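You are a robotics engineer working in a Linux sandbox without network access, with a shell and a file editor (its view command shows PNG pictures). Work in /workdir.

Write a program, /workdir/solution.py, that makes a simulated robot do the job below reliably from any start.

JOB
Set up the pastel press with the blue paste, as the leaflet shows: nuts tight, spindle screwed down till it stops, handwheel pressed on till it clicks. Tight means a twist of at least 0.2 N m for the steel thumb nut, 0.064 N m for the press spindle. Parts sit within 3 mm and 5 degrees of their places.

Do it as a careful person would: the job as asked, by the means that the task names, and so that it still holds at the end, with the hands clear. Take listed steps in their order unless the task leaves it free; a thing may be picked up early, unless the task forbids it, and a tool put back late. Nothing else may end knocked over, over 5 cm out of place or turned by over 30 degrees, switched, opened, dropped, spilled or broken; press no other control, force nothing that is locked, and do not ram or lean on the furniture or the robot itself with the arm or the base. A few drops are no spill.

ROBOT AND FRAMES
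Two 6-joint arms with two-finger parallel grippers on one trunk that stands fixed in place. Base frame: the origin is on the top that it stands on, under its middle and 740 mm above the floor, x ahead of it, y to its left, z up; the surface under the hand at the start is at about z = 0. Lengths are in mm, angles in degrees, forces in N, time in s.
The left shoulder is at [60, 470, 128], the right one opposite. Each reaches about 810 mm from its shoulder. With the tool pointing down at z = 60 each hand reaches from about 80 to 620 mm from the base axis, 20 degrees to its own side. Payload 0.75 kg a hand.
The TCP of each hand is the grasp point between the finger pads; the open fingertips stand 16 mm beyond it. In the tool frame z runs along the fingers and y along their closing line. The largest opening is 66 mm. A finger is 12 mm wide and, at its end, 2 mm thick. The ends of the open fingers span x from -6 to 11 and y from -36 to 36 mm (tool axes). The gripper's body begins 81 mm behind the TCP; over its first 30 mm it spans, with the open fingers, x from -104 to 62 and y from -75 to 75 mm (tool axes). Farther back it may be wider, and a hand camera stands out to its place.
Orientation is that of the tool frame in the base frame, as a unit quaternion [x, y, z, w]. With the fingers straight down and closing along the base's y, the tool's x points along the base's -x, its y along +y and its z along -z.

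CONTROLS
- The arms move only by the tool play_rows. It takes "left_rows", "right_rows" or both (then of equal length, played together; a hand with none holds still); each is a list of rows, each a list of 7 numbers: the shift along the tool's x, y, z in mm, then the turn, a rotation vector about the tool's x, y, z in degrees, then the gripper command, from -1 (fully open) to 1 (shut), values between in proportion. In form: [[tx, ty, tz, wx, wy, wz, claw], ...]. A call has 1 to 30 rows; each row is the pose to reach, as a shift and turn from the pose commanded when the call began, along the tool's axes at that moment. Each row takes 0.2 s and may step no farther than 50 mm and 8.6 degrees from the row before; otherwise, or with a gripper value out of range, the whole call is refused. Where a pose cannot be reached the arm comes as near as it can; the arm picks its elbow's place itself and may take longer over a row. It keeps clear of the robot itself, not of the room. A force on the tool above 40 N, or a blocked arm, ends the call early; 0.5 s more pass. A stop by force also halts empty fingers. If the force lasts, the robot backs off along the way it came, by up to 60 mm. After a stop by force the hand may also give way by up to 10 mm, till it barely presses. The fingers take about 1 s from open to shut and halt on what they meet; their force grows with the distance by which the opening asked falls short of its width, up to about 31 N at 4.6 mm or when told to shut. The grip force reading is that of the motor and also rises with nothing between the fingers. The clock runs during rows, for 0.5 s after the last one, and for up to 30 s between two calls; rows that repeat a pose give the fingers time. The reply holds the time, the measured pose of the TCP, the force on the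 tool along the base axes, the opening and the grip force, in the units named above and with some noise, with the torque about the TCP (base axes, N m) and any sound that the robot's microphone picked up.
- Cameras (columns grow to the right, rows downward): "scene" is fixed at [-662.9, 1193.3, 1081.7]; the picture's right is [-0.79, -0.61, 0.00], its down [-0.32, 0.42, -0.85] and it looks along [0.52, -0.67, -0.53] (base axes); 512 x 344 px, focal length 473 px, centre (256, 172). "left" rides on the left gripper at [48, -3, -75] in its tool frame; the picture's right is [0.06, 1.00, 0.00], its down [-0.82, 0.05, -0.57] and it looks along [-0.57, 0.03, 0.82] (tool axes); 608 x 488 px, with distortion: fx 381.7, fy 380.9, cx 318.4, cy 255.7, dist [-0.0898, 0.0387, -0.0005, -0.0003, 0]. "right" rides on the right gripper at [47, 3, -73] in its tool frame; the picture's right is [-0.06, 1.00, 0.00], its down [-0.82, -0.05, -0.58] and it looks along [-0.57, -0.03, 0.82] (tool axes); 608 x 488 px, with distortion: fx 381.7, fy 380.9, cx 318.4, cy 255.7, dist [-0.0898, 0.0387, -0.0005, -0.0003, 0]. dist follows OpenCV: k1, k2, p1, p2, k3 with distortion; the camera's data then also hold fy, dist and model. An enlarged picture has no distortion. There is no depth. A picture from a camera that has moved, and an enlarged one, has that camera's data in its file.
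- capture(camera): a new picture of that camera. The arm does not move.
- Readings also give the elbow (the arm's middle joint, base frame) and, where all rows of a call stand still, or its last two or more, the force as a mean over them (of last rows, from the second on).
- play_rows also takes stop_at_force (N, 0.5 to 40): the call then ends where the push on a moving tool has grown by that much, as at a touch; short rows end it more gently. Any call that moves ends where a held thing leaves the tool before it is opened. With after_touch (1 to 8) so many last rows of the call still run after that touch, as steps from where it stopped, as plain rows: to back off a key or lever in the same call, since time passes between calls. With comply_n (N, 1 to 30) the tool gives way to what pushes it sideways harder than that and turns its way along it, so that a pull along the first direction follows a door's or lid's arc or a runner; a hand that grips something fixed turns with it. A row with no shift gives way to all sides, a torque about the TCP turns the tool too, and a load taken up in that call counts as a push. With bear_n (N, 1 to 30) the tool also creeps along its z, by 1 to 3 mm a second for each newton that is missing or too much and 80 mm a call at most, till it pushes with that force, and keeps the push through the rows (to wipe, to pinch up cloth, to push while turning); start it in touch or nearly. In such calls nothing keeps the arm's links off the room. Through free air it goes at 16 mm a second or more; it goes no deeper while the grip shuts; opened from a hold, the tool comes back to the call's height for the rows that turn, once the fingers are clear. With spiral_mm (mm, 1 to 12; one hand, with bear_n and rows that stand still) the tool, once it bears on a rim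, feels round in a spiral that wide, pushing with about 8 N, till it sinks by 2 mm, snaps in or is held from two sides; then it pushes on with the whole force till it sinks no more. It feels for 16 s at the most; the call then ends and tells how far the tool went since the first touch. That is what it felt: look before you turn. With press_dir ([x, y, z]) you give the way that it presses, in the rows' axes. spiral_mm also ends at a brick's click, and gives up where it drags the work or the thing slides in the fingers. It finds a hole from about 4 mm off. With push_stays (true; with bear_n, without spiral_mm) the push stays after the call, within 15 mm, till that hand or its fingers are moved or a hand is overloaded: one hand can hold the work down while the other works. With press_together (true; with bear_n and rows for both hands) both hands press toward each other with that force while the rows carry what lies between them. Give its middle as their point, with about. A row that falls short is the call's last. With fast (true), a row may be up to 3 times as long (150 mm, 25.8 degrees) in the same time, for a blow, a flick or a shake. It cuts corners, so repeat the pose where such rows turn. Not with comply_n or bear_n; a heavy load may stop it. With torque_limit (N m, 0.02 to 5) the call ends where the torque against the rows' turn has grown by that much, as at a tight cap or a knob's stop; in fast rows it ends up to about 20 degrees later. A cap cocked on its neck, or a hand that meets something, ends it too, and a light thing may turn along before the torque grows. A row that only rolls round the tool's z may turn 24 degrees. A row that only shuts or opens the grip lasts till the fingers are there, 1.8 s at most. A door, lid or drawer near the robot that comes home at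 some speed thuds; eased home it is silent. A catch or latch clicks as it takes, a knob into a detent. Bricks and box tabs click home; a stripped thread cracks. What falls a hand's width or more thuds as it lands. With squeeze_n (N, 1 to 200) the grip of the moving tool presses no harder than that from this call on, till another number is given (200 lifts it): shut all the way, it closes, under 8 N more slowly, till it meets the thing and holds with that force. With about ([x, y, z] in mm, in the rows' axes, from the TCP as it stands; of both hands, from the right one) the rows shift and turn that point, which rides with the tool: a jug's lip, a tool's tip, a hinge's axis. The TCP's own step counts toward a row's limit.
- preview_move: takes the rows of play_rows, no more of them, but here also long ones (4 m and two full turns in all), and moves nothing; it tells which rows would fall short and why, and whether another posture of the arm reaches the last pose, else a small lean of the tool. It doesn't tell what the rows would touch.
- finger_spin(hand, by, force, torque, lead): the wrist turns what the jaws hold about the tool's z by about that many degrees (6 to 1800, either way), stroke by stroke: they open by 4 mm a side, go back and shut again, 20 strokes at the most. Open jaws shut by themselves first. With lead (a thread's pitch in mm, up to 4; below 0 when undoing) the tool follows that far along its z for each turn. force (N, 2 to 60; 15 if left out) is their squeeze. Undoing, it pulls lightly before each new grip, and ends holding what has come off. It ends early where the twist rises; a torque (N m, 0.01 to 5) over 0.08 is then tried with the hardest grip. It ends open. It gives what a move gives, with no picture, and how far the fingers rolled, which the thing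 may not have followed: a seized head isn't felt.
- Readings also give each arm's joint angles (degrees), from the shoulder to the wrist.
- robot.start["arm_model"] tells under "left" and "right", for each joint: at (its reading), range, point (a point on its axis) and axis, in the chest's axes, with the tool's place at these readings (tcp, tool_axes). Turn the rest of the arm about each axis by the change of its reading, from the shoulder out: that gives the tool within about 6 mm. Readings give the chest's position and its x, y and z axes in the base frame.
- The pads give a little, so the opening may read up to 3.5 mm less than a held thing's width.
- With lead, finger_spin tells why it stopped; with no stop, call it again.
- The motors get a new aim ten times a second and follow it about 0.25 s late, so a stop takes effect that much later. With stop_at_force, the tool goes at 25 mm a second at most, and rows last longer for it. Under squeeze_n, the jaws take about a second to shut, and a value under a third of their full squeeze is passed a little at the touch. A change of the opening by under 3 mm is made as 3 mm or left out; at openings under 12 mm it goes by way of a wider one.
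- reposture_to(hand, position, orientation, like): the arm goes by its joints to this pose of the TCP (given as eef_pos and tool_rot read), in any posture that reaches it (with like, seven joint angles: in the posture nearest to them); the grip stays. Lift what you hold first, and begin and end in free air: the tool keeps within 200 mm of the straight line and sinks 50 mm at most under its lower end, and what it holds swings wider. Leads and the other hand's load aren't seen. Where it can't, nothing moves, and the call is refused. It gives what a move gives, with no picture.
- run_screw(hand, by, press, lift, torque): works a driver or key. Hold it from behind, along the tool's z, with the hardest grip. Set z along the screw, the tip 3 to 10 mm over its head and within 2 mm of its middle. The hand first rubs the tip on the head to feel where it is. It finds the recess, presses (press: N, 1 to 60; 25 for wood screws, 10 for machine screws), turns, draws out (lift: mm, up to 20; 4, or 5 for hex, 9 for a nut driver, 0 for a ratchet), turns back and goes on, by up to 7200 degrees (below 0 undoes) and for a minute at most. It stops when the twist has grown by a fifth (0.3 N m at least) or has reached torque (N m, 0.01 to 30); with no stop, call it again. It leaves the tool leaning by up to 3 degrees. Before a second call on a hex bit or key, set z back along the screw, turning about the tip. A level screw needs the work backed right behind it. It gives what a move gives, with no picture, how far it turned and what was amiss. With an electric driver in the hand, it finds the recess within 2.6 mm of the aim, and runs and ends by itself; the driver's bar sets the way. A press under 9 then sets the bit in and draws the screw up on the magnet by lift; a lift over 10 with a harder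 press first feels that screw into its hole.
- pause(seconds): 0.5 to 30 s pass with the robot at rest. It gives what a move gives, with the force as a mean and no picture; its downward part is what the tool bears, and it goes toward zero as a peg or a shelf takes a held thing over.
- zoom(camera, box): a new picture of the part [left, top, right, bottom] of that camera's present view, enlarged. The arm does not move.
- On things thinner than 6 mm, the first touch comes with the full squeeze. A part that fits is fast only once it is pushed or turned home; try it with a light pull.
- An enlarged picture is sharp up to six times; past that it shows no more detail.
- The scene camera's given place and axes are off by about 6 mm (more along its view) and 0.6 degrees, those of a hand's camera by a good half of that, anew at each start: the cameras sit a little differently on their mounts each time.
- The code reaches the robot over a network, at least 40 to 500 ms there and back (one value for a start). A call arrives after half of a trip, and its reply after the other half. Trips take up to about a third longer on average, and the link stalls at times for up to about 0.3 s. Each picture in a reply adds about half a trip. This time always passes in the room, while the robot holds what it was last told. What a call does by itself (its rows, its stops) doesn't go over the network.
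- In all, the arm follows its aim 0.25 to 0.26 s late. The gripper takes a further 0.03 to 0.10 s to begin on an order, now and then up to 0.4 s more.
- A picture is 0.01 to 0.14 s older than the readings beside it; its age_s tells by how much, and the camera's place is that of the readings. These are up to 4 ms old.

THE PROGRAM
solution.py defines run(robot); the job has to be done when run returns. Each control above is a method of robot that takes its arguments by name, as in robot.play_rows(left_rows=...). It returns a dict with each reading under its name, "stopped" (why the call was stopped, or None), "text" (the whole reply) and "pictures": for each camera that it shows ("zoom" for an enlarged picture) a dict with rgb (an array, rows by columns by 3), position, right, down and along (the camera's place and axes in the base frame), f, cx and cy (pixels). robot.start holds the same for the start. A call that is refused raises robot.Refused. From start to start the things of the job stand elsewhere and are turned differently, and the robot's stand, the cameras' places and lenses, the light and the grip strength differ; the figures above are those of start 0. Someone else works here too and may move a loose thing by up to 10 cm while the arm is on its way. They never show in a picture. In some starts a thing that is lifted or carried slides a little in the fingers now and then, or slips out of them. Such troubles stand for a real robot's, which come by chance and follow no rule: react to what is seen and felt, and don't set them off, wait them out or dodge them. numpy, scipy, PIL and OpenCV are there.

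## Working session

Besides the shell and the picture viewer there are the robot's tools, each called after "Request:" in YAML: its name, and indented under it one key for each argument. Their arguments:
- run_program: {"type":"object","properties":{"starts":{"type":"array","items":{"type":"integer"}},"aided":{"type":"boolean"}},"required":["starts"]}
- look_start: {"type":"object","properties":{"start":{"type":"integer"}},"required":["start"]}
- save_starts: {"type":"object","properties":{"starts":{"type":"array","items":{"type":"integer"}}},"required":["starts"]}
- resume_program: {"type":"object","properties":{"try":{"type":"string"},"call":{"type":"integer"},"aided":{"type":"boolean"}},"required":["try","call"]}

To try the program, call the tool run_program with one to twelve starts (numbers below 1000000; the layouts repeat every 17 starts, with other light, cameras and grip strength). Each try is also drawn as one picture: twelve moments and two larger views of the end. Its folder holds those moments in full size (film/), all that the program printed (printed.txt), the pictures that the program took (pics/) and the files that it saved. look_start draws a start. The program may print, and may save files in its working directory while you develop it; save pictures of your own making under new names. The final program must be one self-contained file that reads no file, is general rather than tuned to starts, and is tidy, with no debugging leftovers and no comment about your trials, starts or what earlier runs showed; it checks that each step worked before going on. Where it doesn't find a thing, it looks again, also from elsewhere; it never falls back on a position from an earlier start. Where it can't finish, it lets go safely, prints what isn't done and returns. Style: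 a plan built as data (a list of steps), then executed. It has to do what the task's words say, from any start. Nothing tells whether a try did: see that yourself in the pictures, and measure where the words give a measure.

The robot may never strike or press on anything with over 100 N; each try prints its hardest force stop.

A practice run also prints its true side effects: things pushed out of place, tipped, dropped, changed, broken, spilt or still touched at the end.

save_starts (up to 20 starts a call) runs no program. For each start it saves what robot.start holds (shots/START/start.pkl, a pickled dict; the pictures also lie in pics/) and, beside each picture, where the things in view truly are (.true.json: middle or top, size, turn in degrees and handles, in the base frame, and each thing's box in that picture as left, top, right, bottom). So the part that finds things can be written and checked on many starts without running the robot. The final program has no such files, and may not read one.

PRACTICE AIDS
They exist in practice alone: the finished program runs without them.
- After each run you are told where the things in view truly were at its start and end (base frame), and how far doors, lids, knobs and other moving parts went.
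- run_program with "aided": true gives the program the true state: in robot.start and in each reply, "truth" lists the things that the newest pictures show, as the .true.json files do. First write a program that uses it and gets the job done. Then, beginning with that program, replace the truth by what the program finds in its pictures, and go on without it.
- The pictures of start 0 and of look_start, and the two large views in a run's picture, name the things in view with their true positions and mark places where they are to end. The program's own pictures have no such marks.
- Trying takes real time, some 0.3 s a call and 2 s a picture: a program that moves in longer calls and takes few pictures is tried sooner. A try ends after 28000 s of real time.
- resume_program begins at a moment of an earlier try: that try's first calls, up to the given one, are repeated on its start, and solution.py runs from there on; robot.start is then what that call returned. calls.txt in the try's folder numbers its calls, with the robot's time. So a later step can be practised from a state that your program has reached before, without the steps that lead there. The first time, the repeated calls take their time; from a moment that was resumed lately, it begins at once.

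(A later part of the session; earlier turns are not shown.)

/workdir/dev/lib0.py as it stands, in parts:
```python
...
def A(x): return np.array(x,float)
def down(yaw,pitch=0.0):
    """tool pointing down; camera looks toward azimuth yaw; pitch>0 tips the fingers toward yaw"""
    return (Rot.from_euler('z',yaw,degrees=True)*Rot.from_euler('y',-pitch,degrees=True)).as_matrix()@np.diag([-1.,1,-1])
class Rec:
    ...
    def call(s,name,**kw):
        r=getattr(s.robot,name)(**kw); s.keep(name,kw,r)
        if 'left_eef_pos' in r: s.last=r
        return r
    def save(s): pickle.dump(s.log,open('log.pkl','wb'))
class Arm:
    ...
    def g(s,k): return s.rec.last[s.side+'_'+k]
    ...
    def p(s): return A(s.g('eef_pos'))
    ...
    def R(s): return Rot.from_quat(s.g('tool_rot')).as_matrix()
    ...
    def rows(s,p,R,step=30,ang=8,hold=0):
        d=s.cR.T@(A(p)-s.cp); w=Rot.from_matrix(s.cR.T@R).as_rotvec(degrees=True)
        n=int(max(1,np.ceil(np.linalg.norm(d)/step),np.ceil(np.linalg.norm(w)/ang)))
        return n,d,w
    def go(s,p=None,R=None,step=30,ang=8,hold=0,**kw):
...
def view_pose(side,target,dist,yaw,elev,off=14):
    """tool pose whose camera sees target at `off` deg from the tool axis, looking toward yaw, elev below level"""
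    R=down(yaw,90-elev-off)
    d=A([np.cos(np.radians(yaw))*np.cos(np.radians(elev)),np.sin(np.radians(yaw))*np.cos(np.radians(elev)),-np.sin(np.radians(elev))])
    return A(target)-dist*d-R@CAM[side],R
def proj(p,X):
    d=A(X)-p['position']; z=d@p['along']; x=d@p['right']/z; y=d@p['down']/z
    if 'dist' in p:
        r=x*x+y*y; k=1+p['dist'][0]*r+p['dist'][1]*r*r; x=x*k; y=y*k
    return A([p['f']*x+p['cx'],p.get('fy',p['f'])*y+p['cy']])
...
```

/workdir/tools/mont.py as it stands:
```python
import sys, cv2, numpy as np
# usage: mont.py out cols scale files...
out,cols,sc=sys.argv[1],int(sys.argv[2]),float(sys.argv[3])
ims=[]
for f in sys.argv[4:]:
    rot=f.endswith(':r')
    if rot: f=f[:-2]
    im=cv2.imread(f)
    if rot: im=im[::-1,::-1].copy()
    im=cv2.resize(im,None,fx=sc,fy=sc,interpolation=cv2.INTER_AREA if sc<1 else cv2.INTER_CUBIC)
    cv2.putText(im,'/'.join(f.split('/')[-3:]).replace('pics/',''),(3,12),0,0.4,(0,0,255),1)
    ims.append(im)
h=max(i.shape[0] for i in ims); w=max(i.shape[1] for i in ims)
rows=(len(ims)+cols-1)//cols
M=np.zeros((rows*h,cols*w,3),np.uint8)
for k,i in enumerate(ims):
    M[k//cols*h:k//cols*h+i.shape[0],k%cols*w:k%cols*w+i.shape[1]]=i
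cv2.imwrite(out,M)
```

```bash
cd /workdir; python3 - <<'E'
import sys,pickle,glob,cv2
sys.path.insert(0,'dev')
from lib0 import *
d='runs/004_start0'
log=pickle.load(open(d+'/log.pkl','rb'))
ims=[]
for i,(n,kw,r) in enumerate(log):
    if n=='capture':
        c=kw['camera']; f=f'{d}/pics/{i:03d}_{c}.png'; im=cv2.imread(f); p=r['pictures'][c]
        for t in r['truth']:
            if (A(t['centre'])-p['position'])@p['along']>50:
                u=proj(p,t['centre'])
                if np.abs(u).max()<900: cv2.drawMarker(im,tuple(int(x) for x in u),(255,0,255),0,8)
        ims.append(cv2.resize(im,None,fx=.8,fy=.8,interpolation=cv2.INTER_AREA))
ims.append(ims[0]*0)
cv2.imwrite('tmp/a.png',np.vstack([np.hstack(ims[i*4:i*4+4]) for i in range(3)]))
E
ls runs/004_start0/pics | head -20
```

```text
000_left.json
000_left.png
000_right.json
000_right.png
000_scene.json
000_scene.png
003_left.json
003_left.png
006_left.json
006_left.png
008_left.json
008_left.png
011_left.json
011_left.png
013_left.json
013_left.png
017_right.json
017_right.png
020_right.json
020_right.png[ WARN:0@0.340] global loadsave.cpp:275 findDecoder imread_('runs/004_start0/pics/005_left.png'): can't open/read file: check file path/integrity
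Traceback (most recent call last):
  File "<stdin>", line 14, in <module>
cv2.error: OpenCV(4.12.0) /io/opencv/modules/imgproc/src/resize.cpp:4208: error: (-215:Assertion failed) !ssize.empty() in function 'resize'
```

View /workdir/tmp/a.png

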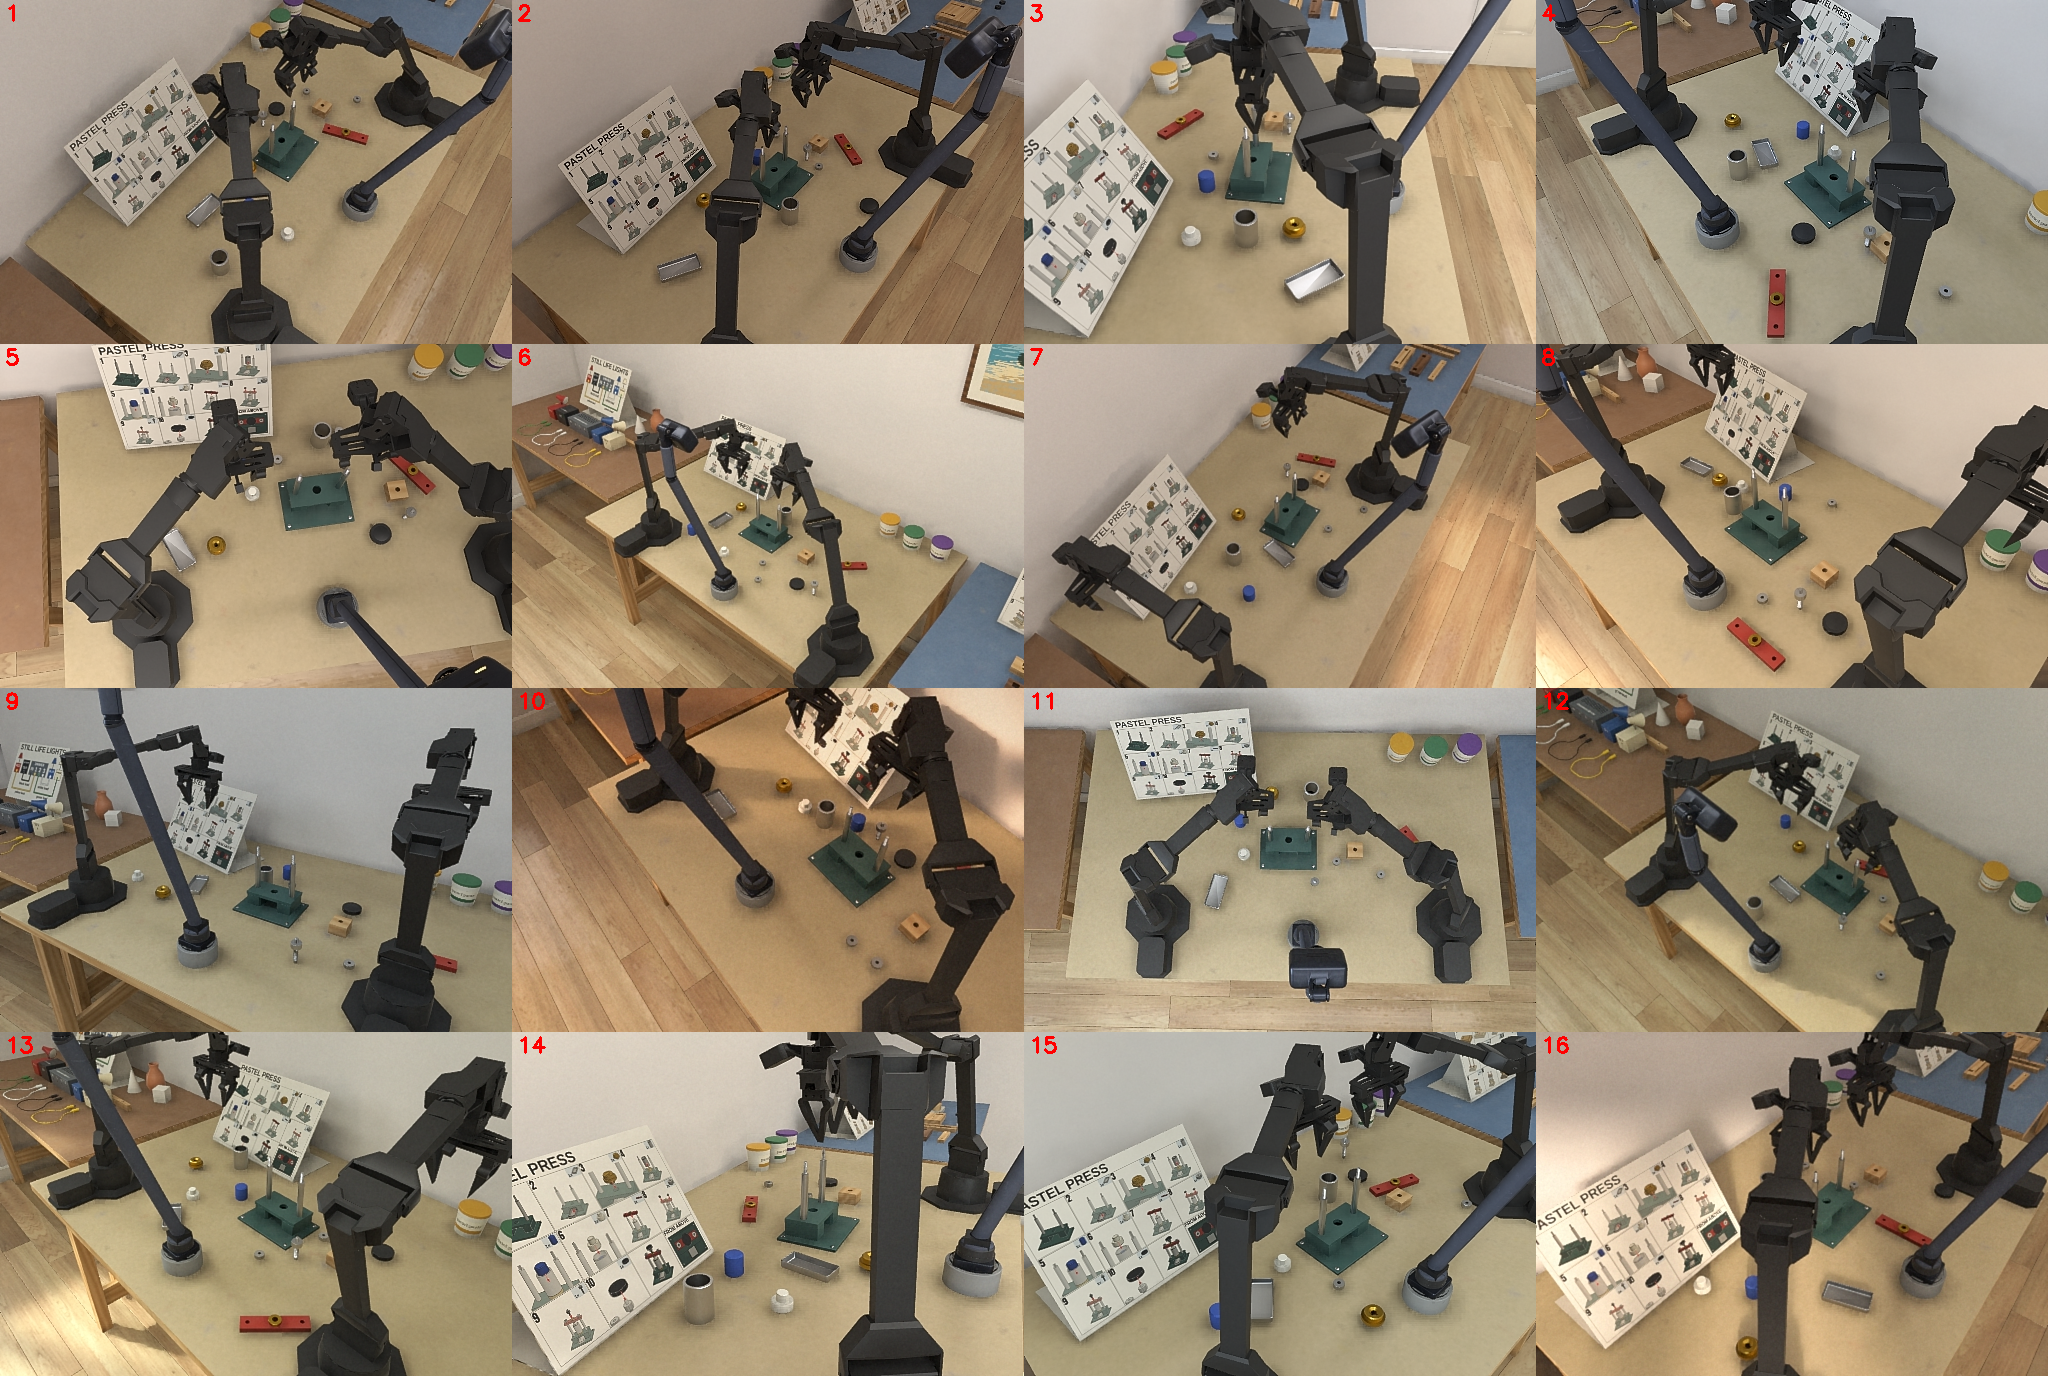

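```bash
cd /workdir; rm tmp/*.png; cat > dev/logs.py <<'E'
import pickle,glob,cv2,os
def load(d):
    """log with rgb attached to each picture"""
    log=pickle.load(open(d+'/log.pkl','rb'))
    files=sorted(glob.glob(d+'/pics/*.png'),key=lambda f:int(os.path.basename(f).split('_')[0]))
    later=[f for f in files if not os.path.basename(f).startswith('000_')]
    k=0
    for i,(n,kw,r) in enumerate(log):
        for c,p in r['pictures'].items():
            if i==0: f=f'{d}/pics/000_{c}.png'
            else: f=later[k]; k+=1
            p['file']=f
            if os.path.exists(f): p['rgb']=cv2.imread(f)[:,:,::-1].copy()
    return log
E
python3 - <<'E'
import sys,pickle,glob,cv2
sys.path.insert(0,'dev')
from lib0 import *
from logs import load
log=load('runs/004_start0')
ims=[]
for i,(n,kw,r) in enumerate(log):
    if n=='capture':
        c=kw['camera']; p=r['pictures'][c]; im=p['rgb'][:,:,::-1].copy()
        for t in r['truth']:
            if (A(t['centre'])-p['position'])@p['along']>50:
                u=proj(p,t['centre'])
                if np.abs(u).max()<900: cv2.drawMarker(im,tuple(int(x) for x in u),(255,0,255),0,8)
        ims.append(cv2.resize(im,None,fx=.75,fy=.75,interpolation=cv2.INTER_AREA))
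ims.append(ims[0]*0)
cv2.imwrite('tmp/a.png',np.vstack([np.hstack(ims[i*4:i*4+4]) for i in range(3)]))
E
```

```text
(no output)
```

View /workdir/tmp/a.png

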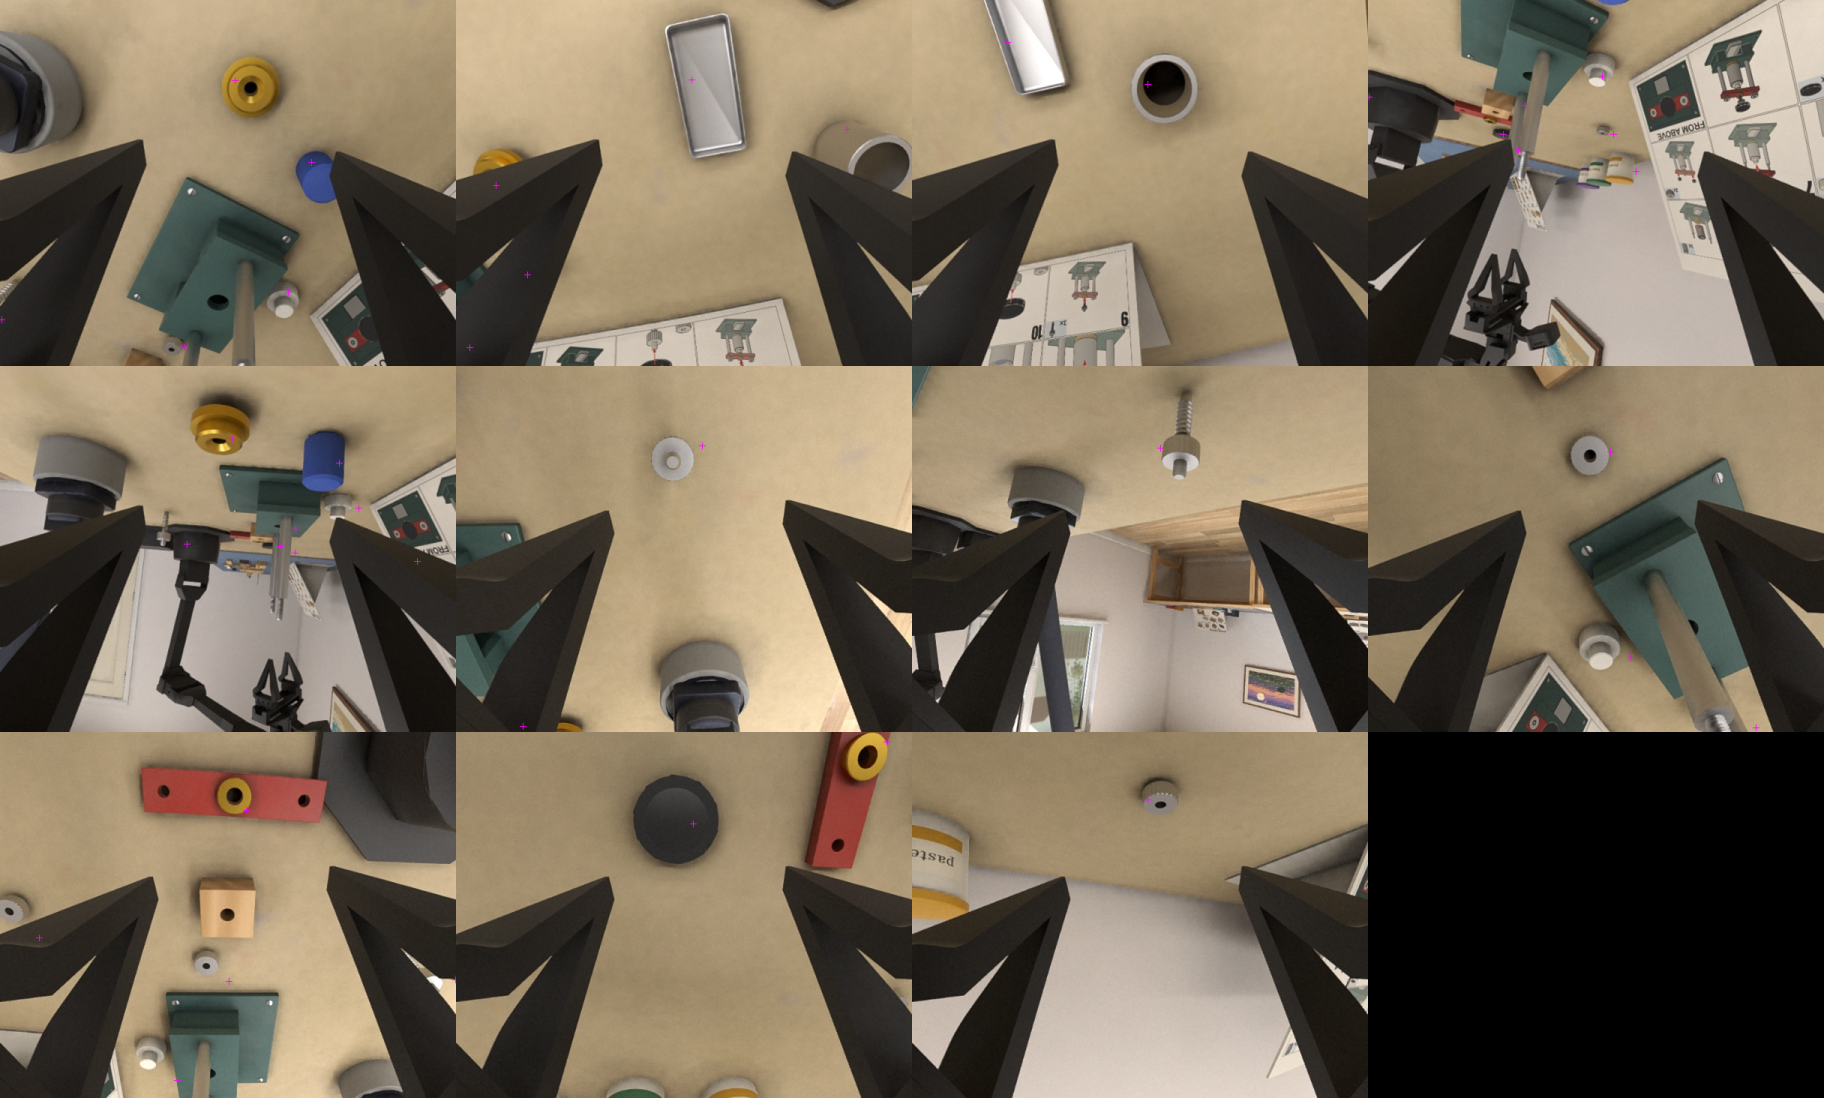

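```bash
cd /workdir; cat >> dev/lib0.py <<'E'
def zoom_at(rec,side,c,mag):
    W,H=(512,344) if side=='scene' else (608,488)
    w,h=W/mag/2,H/mag/2
    c=np.clip(c,[w,h],[W-w,H-h])
    return rec.call('zoom',camera=side,box=[int(round(x)) for x in (c[0]-w,c[1]-h,c[0]+w,c[1]+h)])
E
cat > solution.py <<'E'
import sys,os
sys.path.insert(0,'/workdir/dev')
from lib0 import *
def run(robot):
    rec=Rec(robot); R=Arm(rec,'right'); L=Arm(rec,'left')
    def look(arm,t,dist,yaw,elev,*zs):
        arm.go(*view_pose(arm.side,t,dist,yaw,elev),step=40,hold=3)
        for c,m in zs: zoom_at(rec,arm.side,A(c)/.75,m)
    try:
        zoom_at(rec,'right',[348,240],5.5)
        zoom_at(rec,'left',[228,250],5.5)
        zoom_at(rec,'left',[315,265],5.5)
        zoom_at(rec,'left',[292,425],5)
        R.go([300,-300,300],down(30))
        look(L,[184,103,16],260,-70,88,([250,87],5))
        look(L,[188,314,8],260,-30,88,([250,87],2.3))
        look(L,[279,412,35],260,-30,88,([252,89],4.5))
        look(L,[340,-91,16],400,-70,30,([231,70],6))
        look(L,[184,103,16],260,-100,30,([220,63],5),([324,95],5))
        L.go([250,330,300],down(-30))
        look(R,[30,-256,37],200,90,86,([216,93],6))
        look(R,[30,-256,37],220,140,35,([270,68],3.5))
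        R.go([250,-350,250],down(30))
        look(R,[258,-247,8],200,60,86,([222,89],6))
        look(R,[230,-422,11],250,90,86,([234,63],2.3))
        look(R,[273,-543,9],200,0,86,([220,88],3.5))
        R.go([300,-400,250],down(30))
        look(R,[454,-313,8],220,30,35,([248,66],6))
    finally: rec.save()
E
```

```text
(no output)
```

Request:
run_program:
  starts: [0]

```text
start 0: the program ran to its end; ended at 51 s after 31 calls; force stops 0; side effects: none; picture: runs/005_start0/film.png
truly, at the start (base frame, mm): catch tray middle [188.0, 314.0, 8.0], turned 79.0 degrees; brass die middle [184.0, 103.0, 16.0], turned -112.0 degrees; steel barrel middle [279.0, 412.0, 35.0], turned 102.0 degrees; blue paste slug middle [280.0, 66.0, 23.0], turned 157.0 degrees; white piston middle [340.0, -91.0, 16.0], turned 156.0 degrees; red yoke middle [230.0, -422.0, 11.0], turned -2.0 degrees; steel thumb nut middle [258.0, -247.0, 8.0], turned -92.0 degrees; press spindle middle [30.0, -256.0, 37.0], turned 87.0 degrees; black handwheel middle [273.0, -543.0, 9.0], turned -156.0 degrees; press leaflet middle [509.0, 95.0, 133.0], turned -96.0 degrees
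truly, at the end (base frame, mm): catch tray middle [188.0, 314.0, 8.0], turned 79.0 degrees; brass die middle [184.0, 103.0, 16.0], turned -112.0 degrees; steel barrel middle [279.0, 412.0, 35.0], turned 102.0 degrees; blue paste slug middle [280.0, 66.0, 23.0], turned 157.0 degrees; white piston middle [340.0, -91.0, 16.0], turned 156.0 degrees; red yoke middle [230.0, -422.0, 11.0], turned -2.0 degrees; steel thumb nut middle [258.0, -247.0, 8.0], turned -92.0 degrees; steel thumb nut middle [454.0, -313.0, 8.0], turned 108.0 degrees; press spindle middle [30.0, -256.0, 37.0], turned 87.0 degrees; black handwheel middle [273.0, -543.0, 9.0], turned -156.0 degrees; yellow paste tub middle [600.0, -480.0, 40.0], turned -81.0 degrees; green paste tub middle [588.0, -595.0, 40.0], turned -95.0 degrees; press leaflet middle [509.0, 95.0, 133.0], turned -96.0 degrees; purple paste tub middle [600.0, -710.0, 40.0], turned -109.0 degrees
```

```bash
cd /workdir; F=($(ls runs/005_start0/pics/*zoom.png)); python3 tools/mont.py tmp/a.png 4 0.75 $(for f in ${F[@]}; do echo $f:r; done)
```

```text
(no output)
```

View /workdir/tmp/a.png

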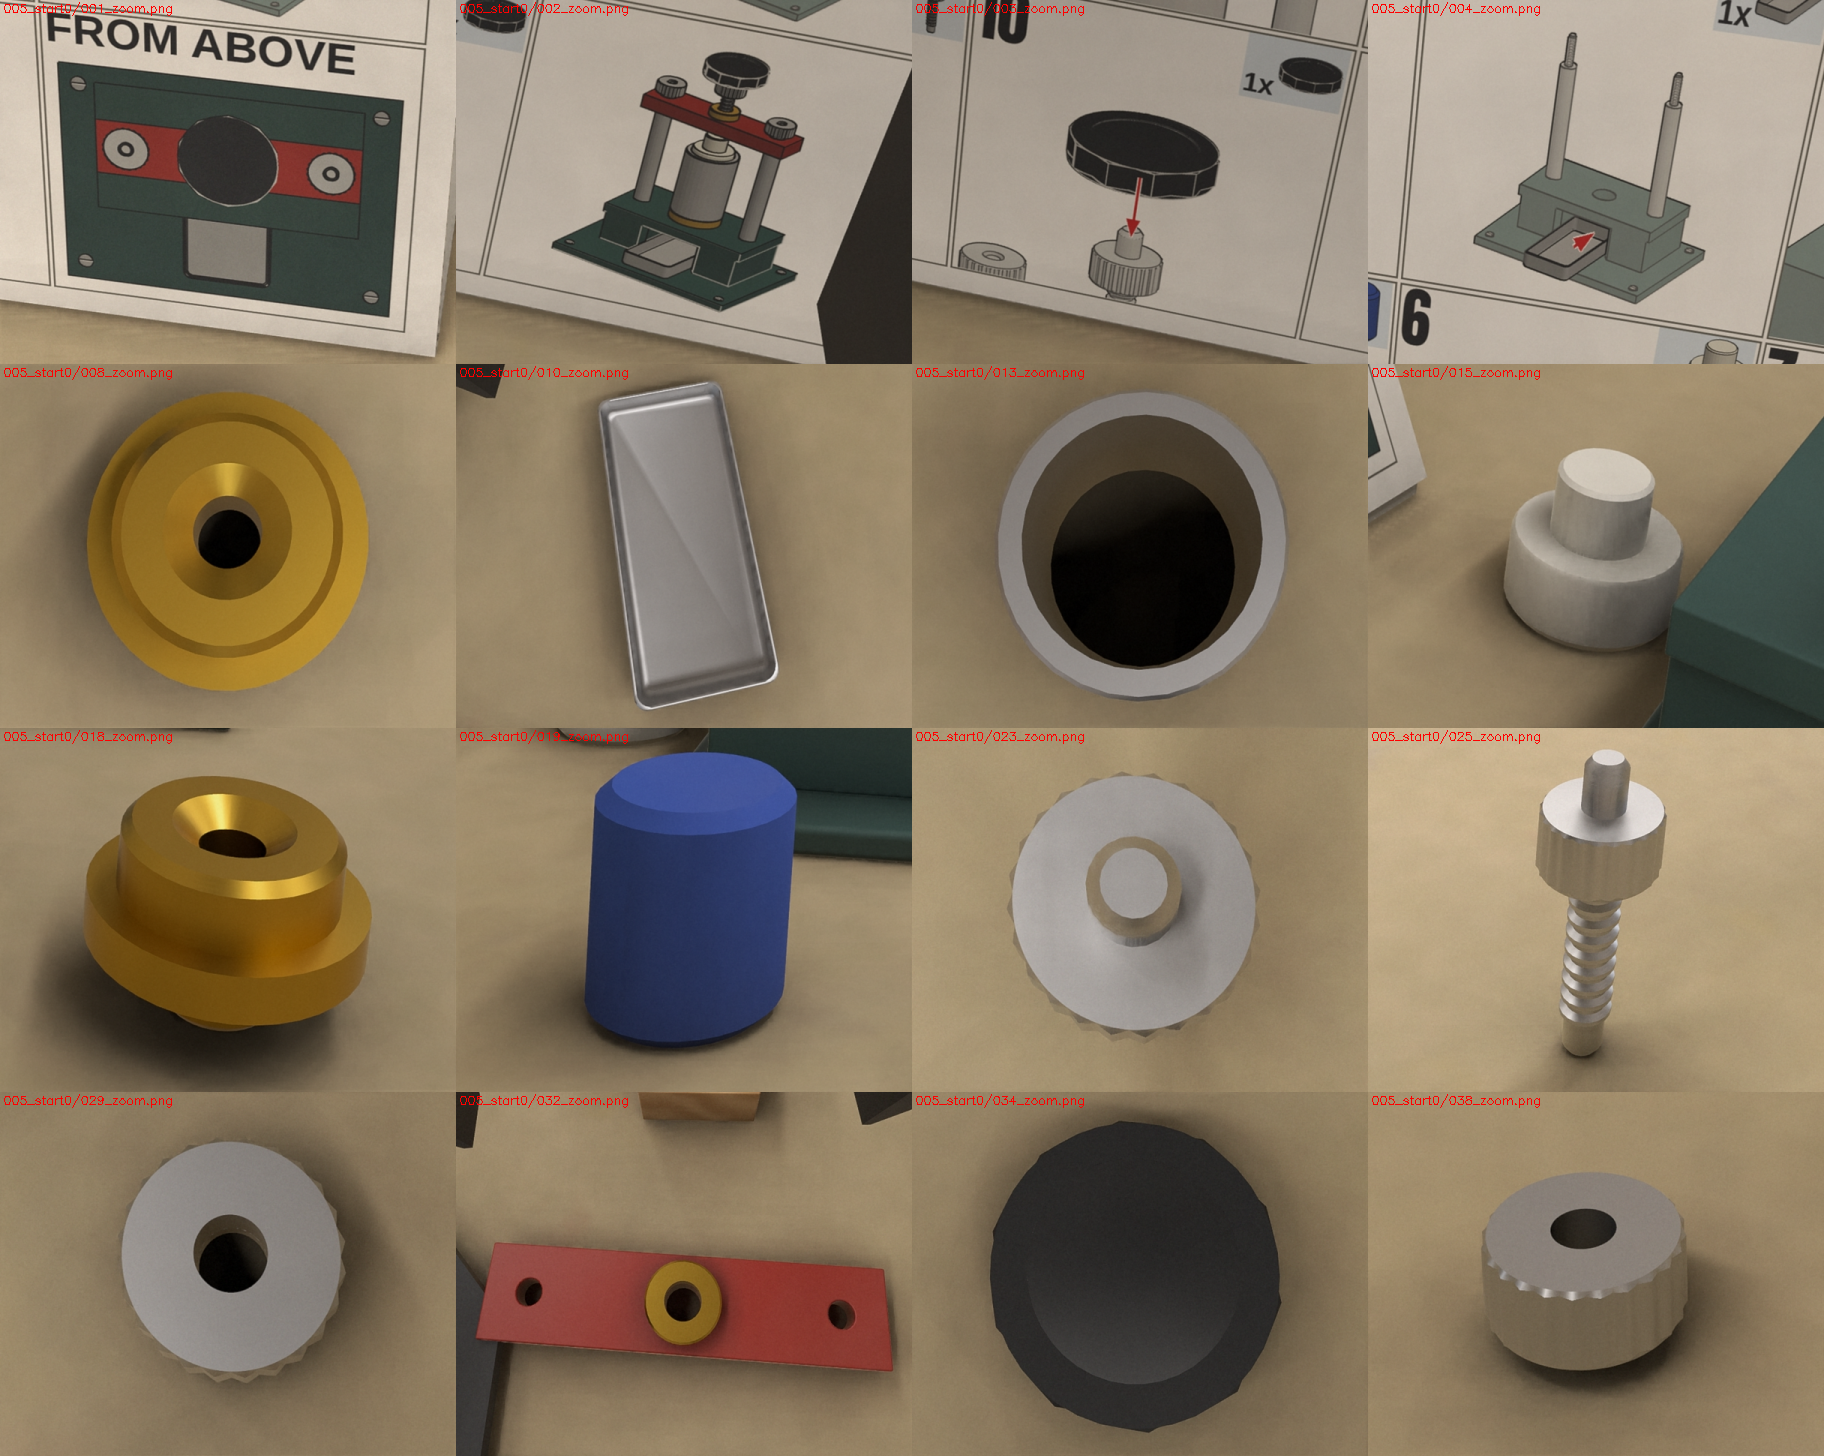

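```bash
cd /workdir; cat > solution.py <<'E'
import sys,os
sys.path.insert(0,'/workdir/dev')
from lib0 import *
def run(robot):
    rec=Rec(robot); R=Arm(rec,'right'); L=Arm(rec,'left')
    C=A([270,-85,50])
    rng=np.random.default_rng(0)
    try:
        zoom_at(rec,'scene',[275,180],5)
        for arm,other,park,az in ((R,L,[280,380,300],62),(L,R,[300,-400,300],-68)):
            other.go(park,down(0),step=45)
            for k in range(26):
                while True:
                    t=C+rng.uniform(-1,1,3)*[50,50,0]
                    p,Rm=view_pose(arm.side,t,rng.uniform(260,400),az+rng.uniform(-100,100),rng.uniform(45,92),off=22)
                    Rm=Rm@Rot.from_euler('z',rng.uniform(-20,20),degrees=True).as_matrix()
                    w=p-200*Rm[:,2]
                    if p[2]<230 or p[0]>390 or w[0]>400 or w[0]<130 or p[0]<120: continue
                    n,d,ww=arm.rows(p,Rm)
                    if 'every row' in rec.call('preview_move',**{arm.side+'_rows':[[*map(float,d),*map(float,ww),-1]]})['text']: break
                arm.go(p,Rm,step=45,hold=3); rec.call('capture',camera=arm.side)
        L.go([250,330,300],down(-30))
        R.go([150,-200,250],down(20))
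        R.go(*view_pose('right',[250,-85,20],190,-8,35,off=22),hold=3); rec.call('capture',camera='right')
        zoom_at(rec,'right',[290,165],2.5)
    finally: rec.save()
E
```

```text
(no output)
```

Request:
run_program:
  starts: [0]
  aided: true

```text
start 0: the program ran to its end; ended at 261 s after 288 calls; force stops 0; side effects: none; picture: runs/006_start0/film.png
truly, at the start (base frame, mm): catch tray middle [188.0, 314.0, 8.0], turned 79.0 degrees; brass die middle [184.0, 103.0, 16.0], turned -112.0 degrees; steel barrel middle [279.0, 412.0, 35.0], turned 102.0 degrees; blue paste slug middle [280.0, 66.0, 23.0], turned 157.0 degrees; white piston middle [340.0, -91.0, 16.0], turned 156.0 degrees; red yoke middle [230.0, -422.0, 11.0], turned -2.0 degrees; steel thumb nut middle [258.0, -247.0, 8.0], turned -92.0 degrees; press spindle middle [30.0, -256.0, 37.0], turned 87.0 degrees; black handwheel middle [273.0, -543.0, 9.0], turned -156.0 degrees; press leaflet middle [509.0, 95.0, 133.0], turned -96.0 degrees
truly, at the end (base frame, mm): catch tray middle [188.0, 314.0, 8.0], turned 79.0 degrees; brass die middle [184.0, 103.0, 16.0], turned -112.0 degrees; steel barrel middle [279.0, 412.0, 35.0], turned 102.0 degrees; blue paste slug middle [280.0, 66.0, 23.0], turned 157.0 degrees; white piston middle [340.0, -91.0, 16.0], turned 156.0 degrees; red yoke middle [230.0, -422.0, 11.0], turned -2.0 degrees; steel thumb nut middle [258.0, -247.0, 8.0], turned -92.0 degrees; steel thumb nut middle [454.0, -313.0, 8.0], turned 108.0 degrees; press spindle middle [30.0, -256.0, 37.0], turned 87.0 degrees; black handwheel middle [273.0, -543.0, 9.0], turned -156.0 degrees; press leaflet middle [509.0, 95.0, 133.0],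 turned -96.0 degrees
```

```bash
cd /workdir; python3 - <<'E'
import sys,cv2
sys.path.insert(0,'dev')
from lib0 import *
from logs import load
log=load('runs/006_start0')
P=[p for n,kw,r in log[1:] for p in r['pictures'].values()]
print(len(P))
a=cv2.resize(P[0]['rgb'],None,fx=2,fy=2,interpolation=cv2.INTER_CUBIC)
b=np.hstack([P[-2]['rgb'][::-1,::-1],P[-1]['rgb'][::-1,::-1]])
M=np.zeros((688+488,1216,3),np.uint8); M[:688,:1024]=a; M[688:]=b
cv2.imwrite('tmp/a.png',M[:,:,::-1]); print({k:v for k,v in P[0].items() if k!='rgb'})
E
```

```text
55Traceback (most recent call last):
  File "<stdin>", line 9, in <module>
    return _nx.concatenate(arrs, 1, dtype=dtype, casting=casting)
           ~~~~~~~~~~~~~~~^^^^^^^^^^^^^^^^^^^^^^^^^^^^^^^^^^^^^^^
ValueError: all the input array dimensions except for the concatenation axis must match exactly, but along dimension 0, the array at index 0 has size 488 and the array at index 1 has size 486
```

View /workdir/tmp/a.png

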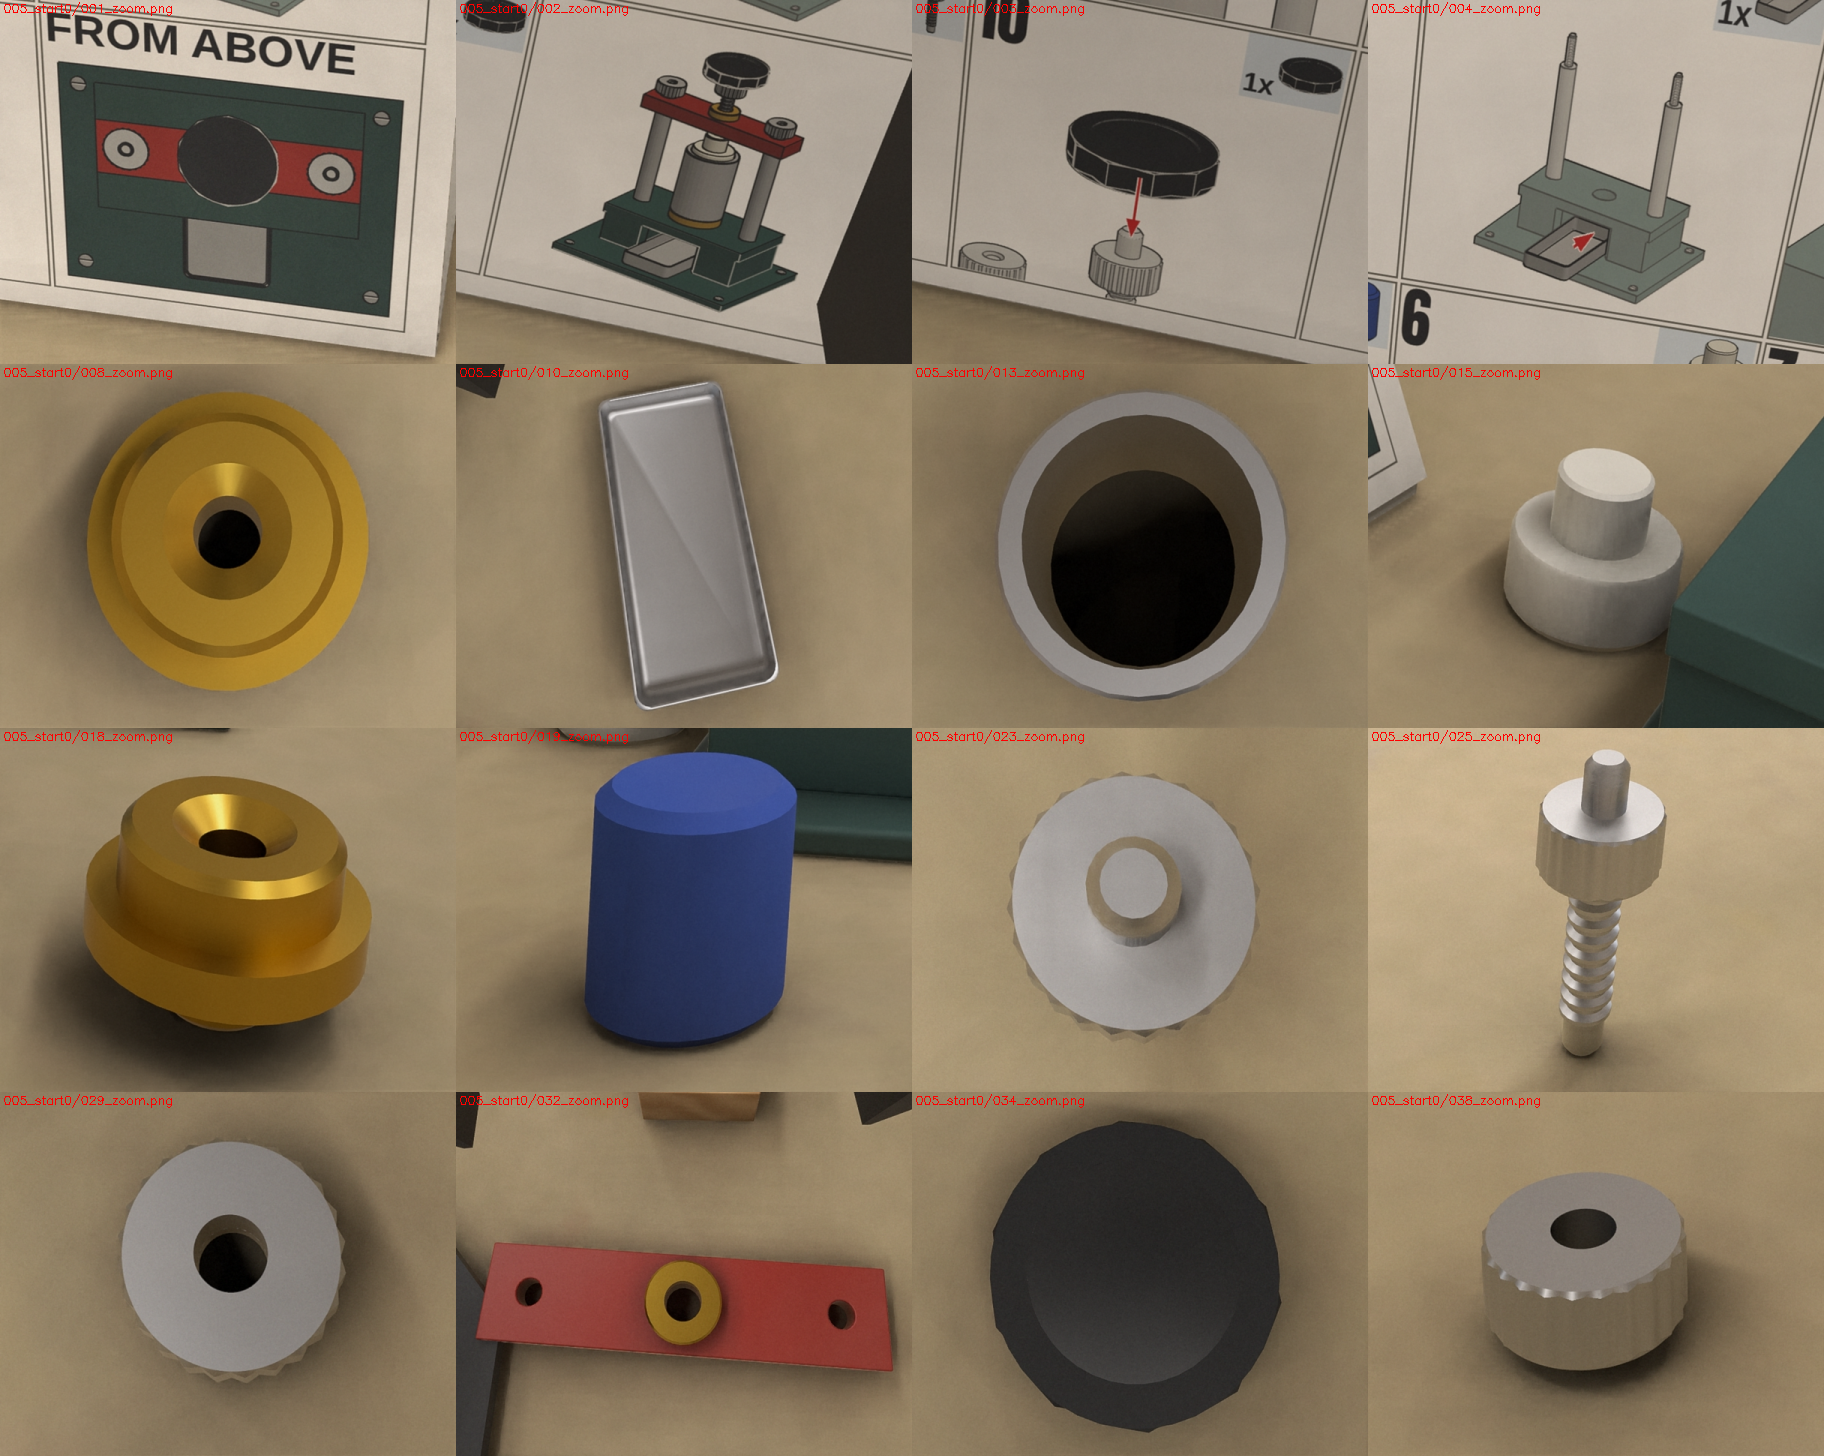

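```bash
cd /workdir; rm -f tmp/a.png; python3 - <<'E'
import sys,cv2
sys.path.insert(0,'dev')
from lib0 import *
from logs import load
log=load('runs/006_start0')
P=[p for n,kw,r in log[1:] for p in r['pictures'].values()]
a=cv2.resize(P[0]['rgb'],None,fx=2,fy=2,interpolation=cv2.INTER_CUBIC)
b=np.hstack([P[-2]['rgb'][::-1,::-1][:480],P[-1]['rgb'][::-1,::-1][:480]])
M=np.zeros((688+480,1216,3),np.uint8); M[:a.shape[0],:a.shape[1]]=a; M[688:,:b.shape[1]]=b
cv2.imwrite('tmp/a.png',M[:,:,::-1]); print({k:v for k,v in P[0].items() if k!='rgb'})
E
```

```text
{'position': array([-662.9, 1193.3, 1081.7]), 'right': array([-0.7912, -0.6115,  0.    ]), 'down': array([-0.3212,  0.4155, -0.851 ]), 'along': array([ 0.5204, -0.6733, -0.5252]), 'f': 2372.1, 'cx': 160.6, 'cy': 131.8, 'age_s': 0.038, 'file': 'runs/006_start0/pics/001_zoom.png'}
```

View /workdir/tmp/a.png

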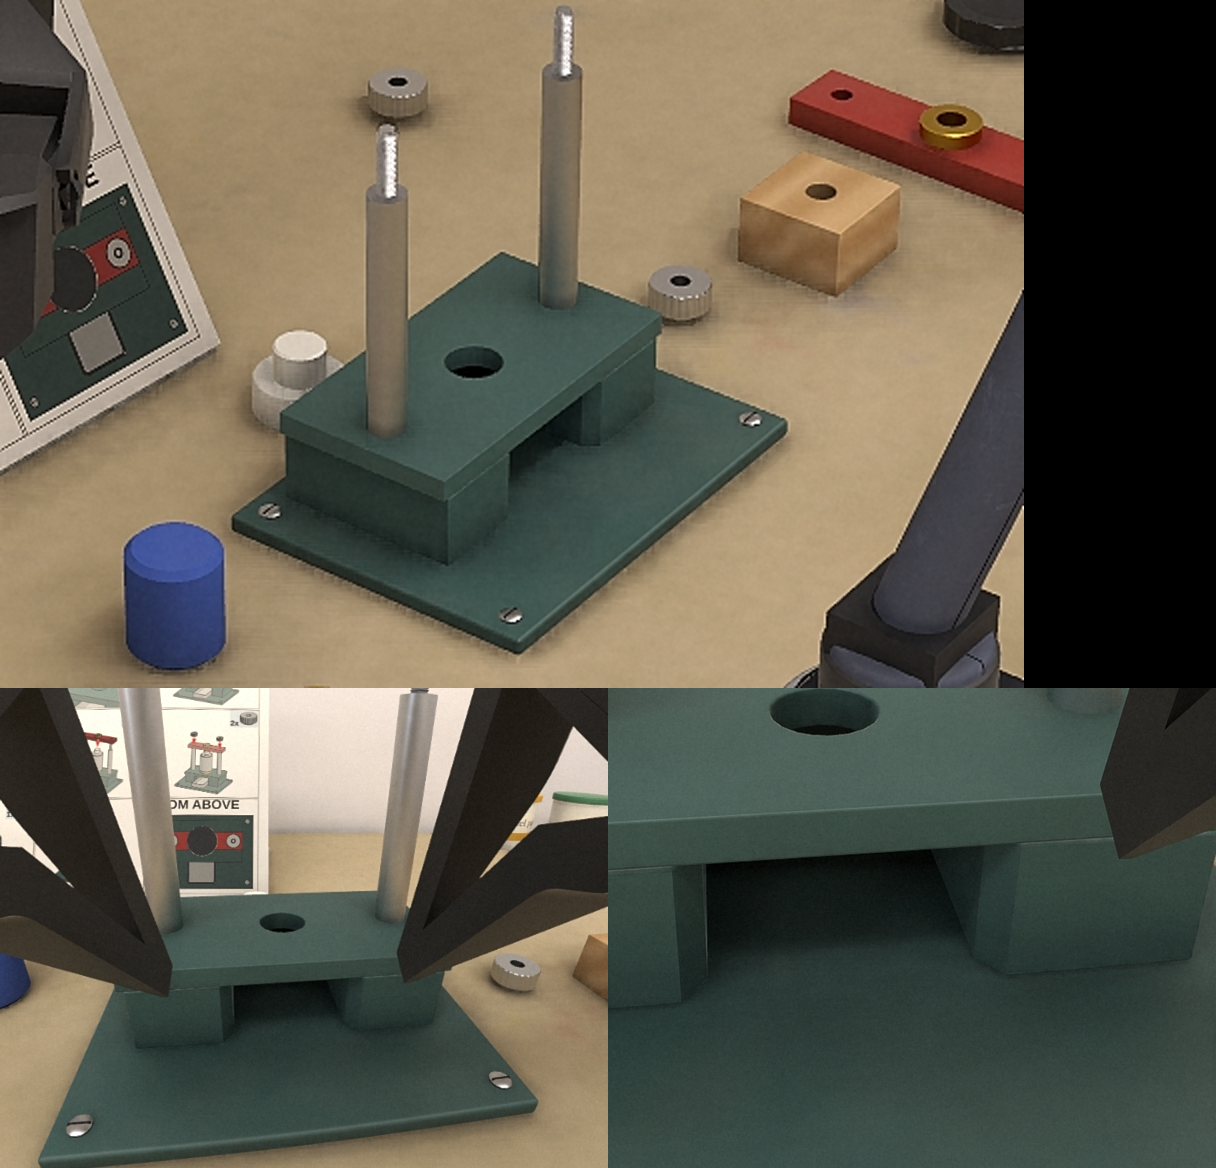

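```bash
cd /workdir; python3 - <<'E'
import sys,cv2
sys.path.insert(0,'dev')
from lib0 import *
from logs import load
from scipy.optimize import least_squares
p=load('runs/006_start0')[1][2]['pictures']['zoom']
names='X Y yaw front back pw pz bd bw bz py sh top sf sb sy'.split()
x0=[270,-85,0,80,50,95,6,38,75,46,58,160,190,70,40,85]+[0]*3
def res(x):
    d=dict(zip(names,x)); g=type('g',(),d)
    Rz=Rot.from_euler('z',g.yaw,degrees=True).as_matrix()
    q=dict(p); Rr=Rot.from_rotvec(x[-3:],degrees=True).as_matrix()
    for k in('right','down','along'): q[k]=Rr@p[k]
    pts=[((-g.front,g.pw,g.pz),(517,645)),((-g.front,-g.pw,g.pz),(788,421)),((g.back,g.pw,g.pz),(232,517)),
    ((-g.sf,g.sy,g.pz+1),(511,615)),((-g.sf,-g.sy,g.pz+1),(751,419)),((g.sb,g.sy,g.pz+1),(269,511)),((-g.front,g.pw,0),(517,656)),
    ((-g.bd,g.bw,g.bz),(444,484)),((-g.bd,-g.bw,g.bz),(661,318)),((g.bd,-g.bw,g.bz),(503,252)),((g.bd,g.bw,g.bz),(280,416)),((0,0,g.bz),(474,361)),
    ((0,g.py,g.bz),(387,428)),((0,-g.py,g.bz),(559,299)),((0,g.py,g.sh),(387,194)),((0,-g.py,g.sh),(562,71)),((0,g.py,g.top),(387,130)),((0,-g.py,g.top),(564,9))]
    r=[proj(q,Rz@A(a)+[g.X,g.Y,0])-A(b)/2 for a,b in pts]
    r+=[proj(q,a)-A(b)/2 for a,b in [((258,-247,15),(680,281)),((454,-313,15),(397,82)),((280,66,46),(174,546)),((340,-91,32),(300,346)),((230,-422,22),(951,120))]]
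    return np.ravel(r)
s=least_squares(res,x0); print(dict(zip(names,s.x.round(1).tolist())),s.x[-3:],np.abs(s.fun).max(),s.fun[-10:].round(1))
E
```

```text
{'X': 260.0, 'Y': -101.4, 'yaw': -0.1, 'front': 89.6, 'back': 49.3, 'pw': 95.3, 'pz': 6.3, 'bd': 39.8, 'bw': 75.0, 'bz': 48.6, 'py': 58.3, 'sh': 155.9, 'top': 183.9, 'sf': 78.3, 'sb': 39.3, 'sy': 84.1} [ 0.43778999 -0.35961653 -0.36807325] 1.715290618950604 [-0.6 -0.   1.3  0.5 -0.6  0.1  0.2 -0.4 -0.2 -0.3]
```

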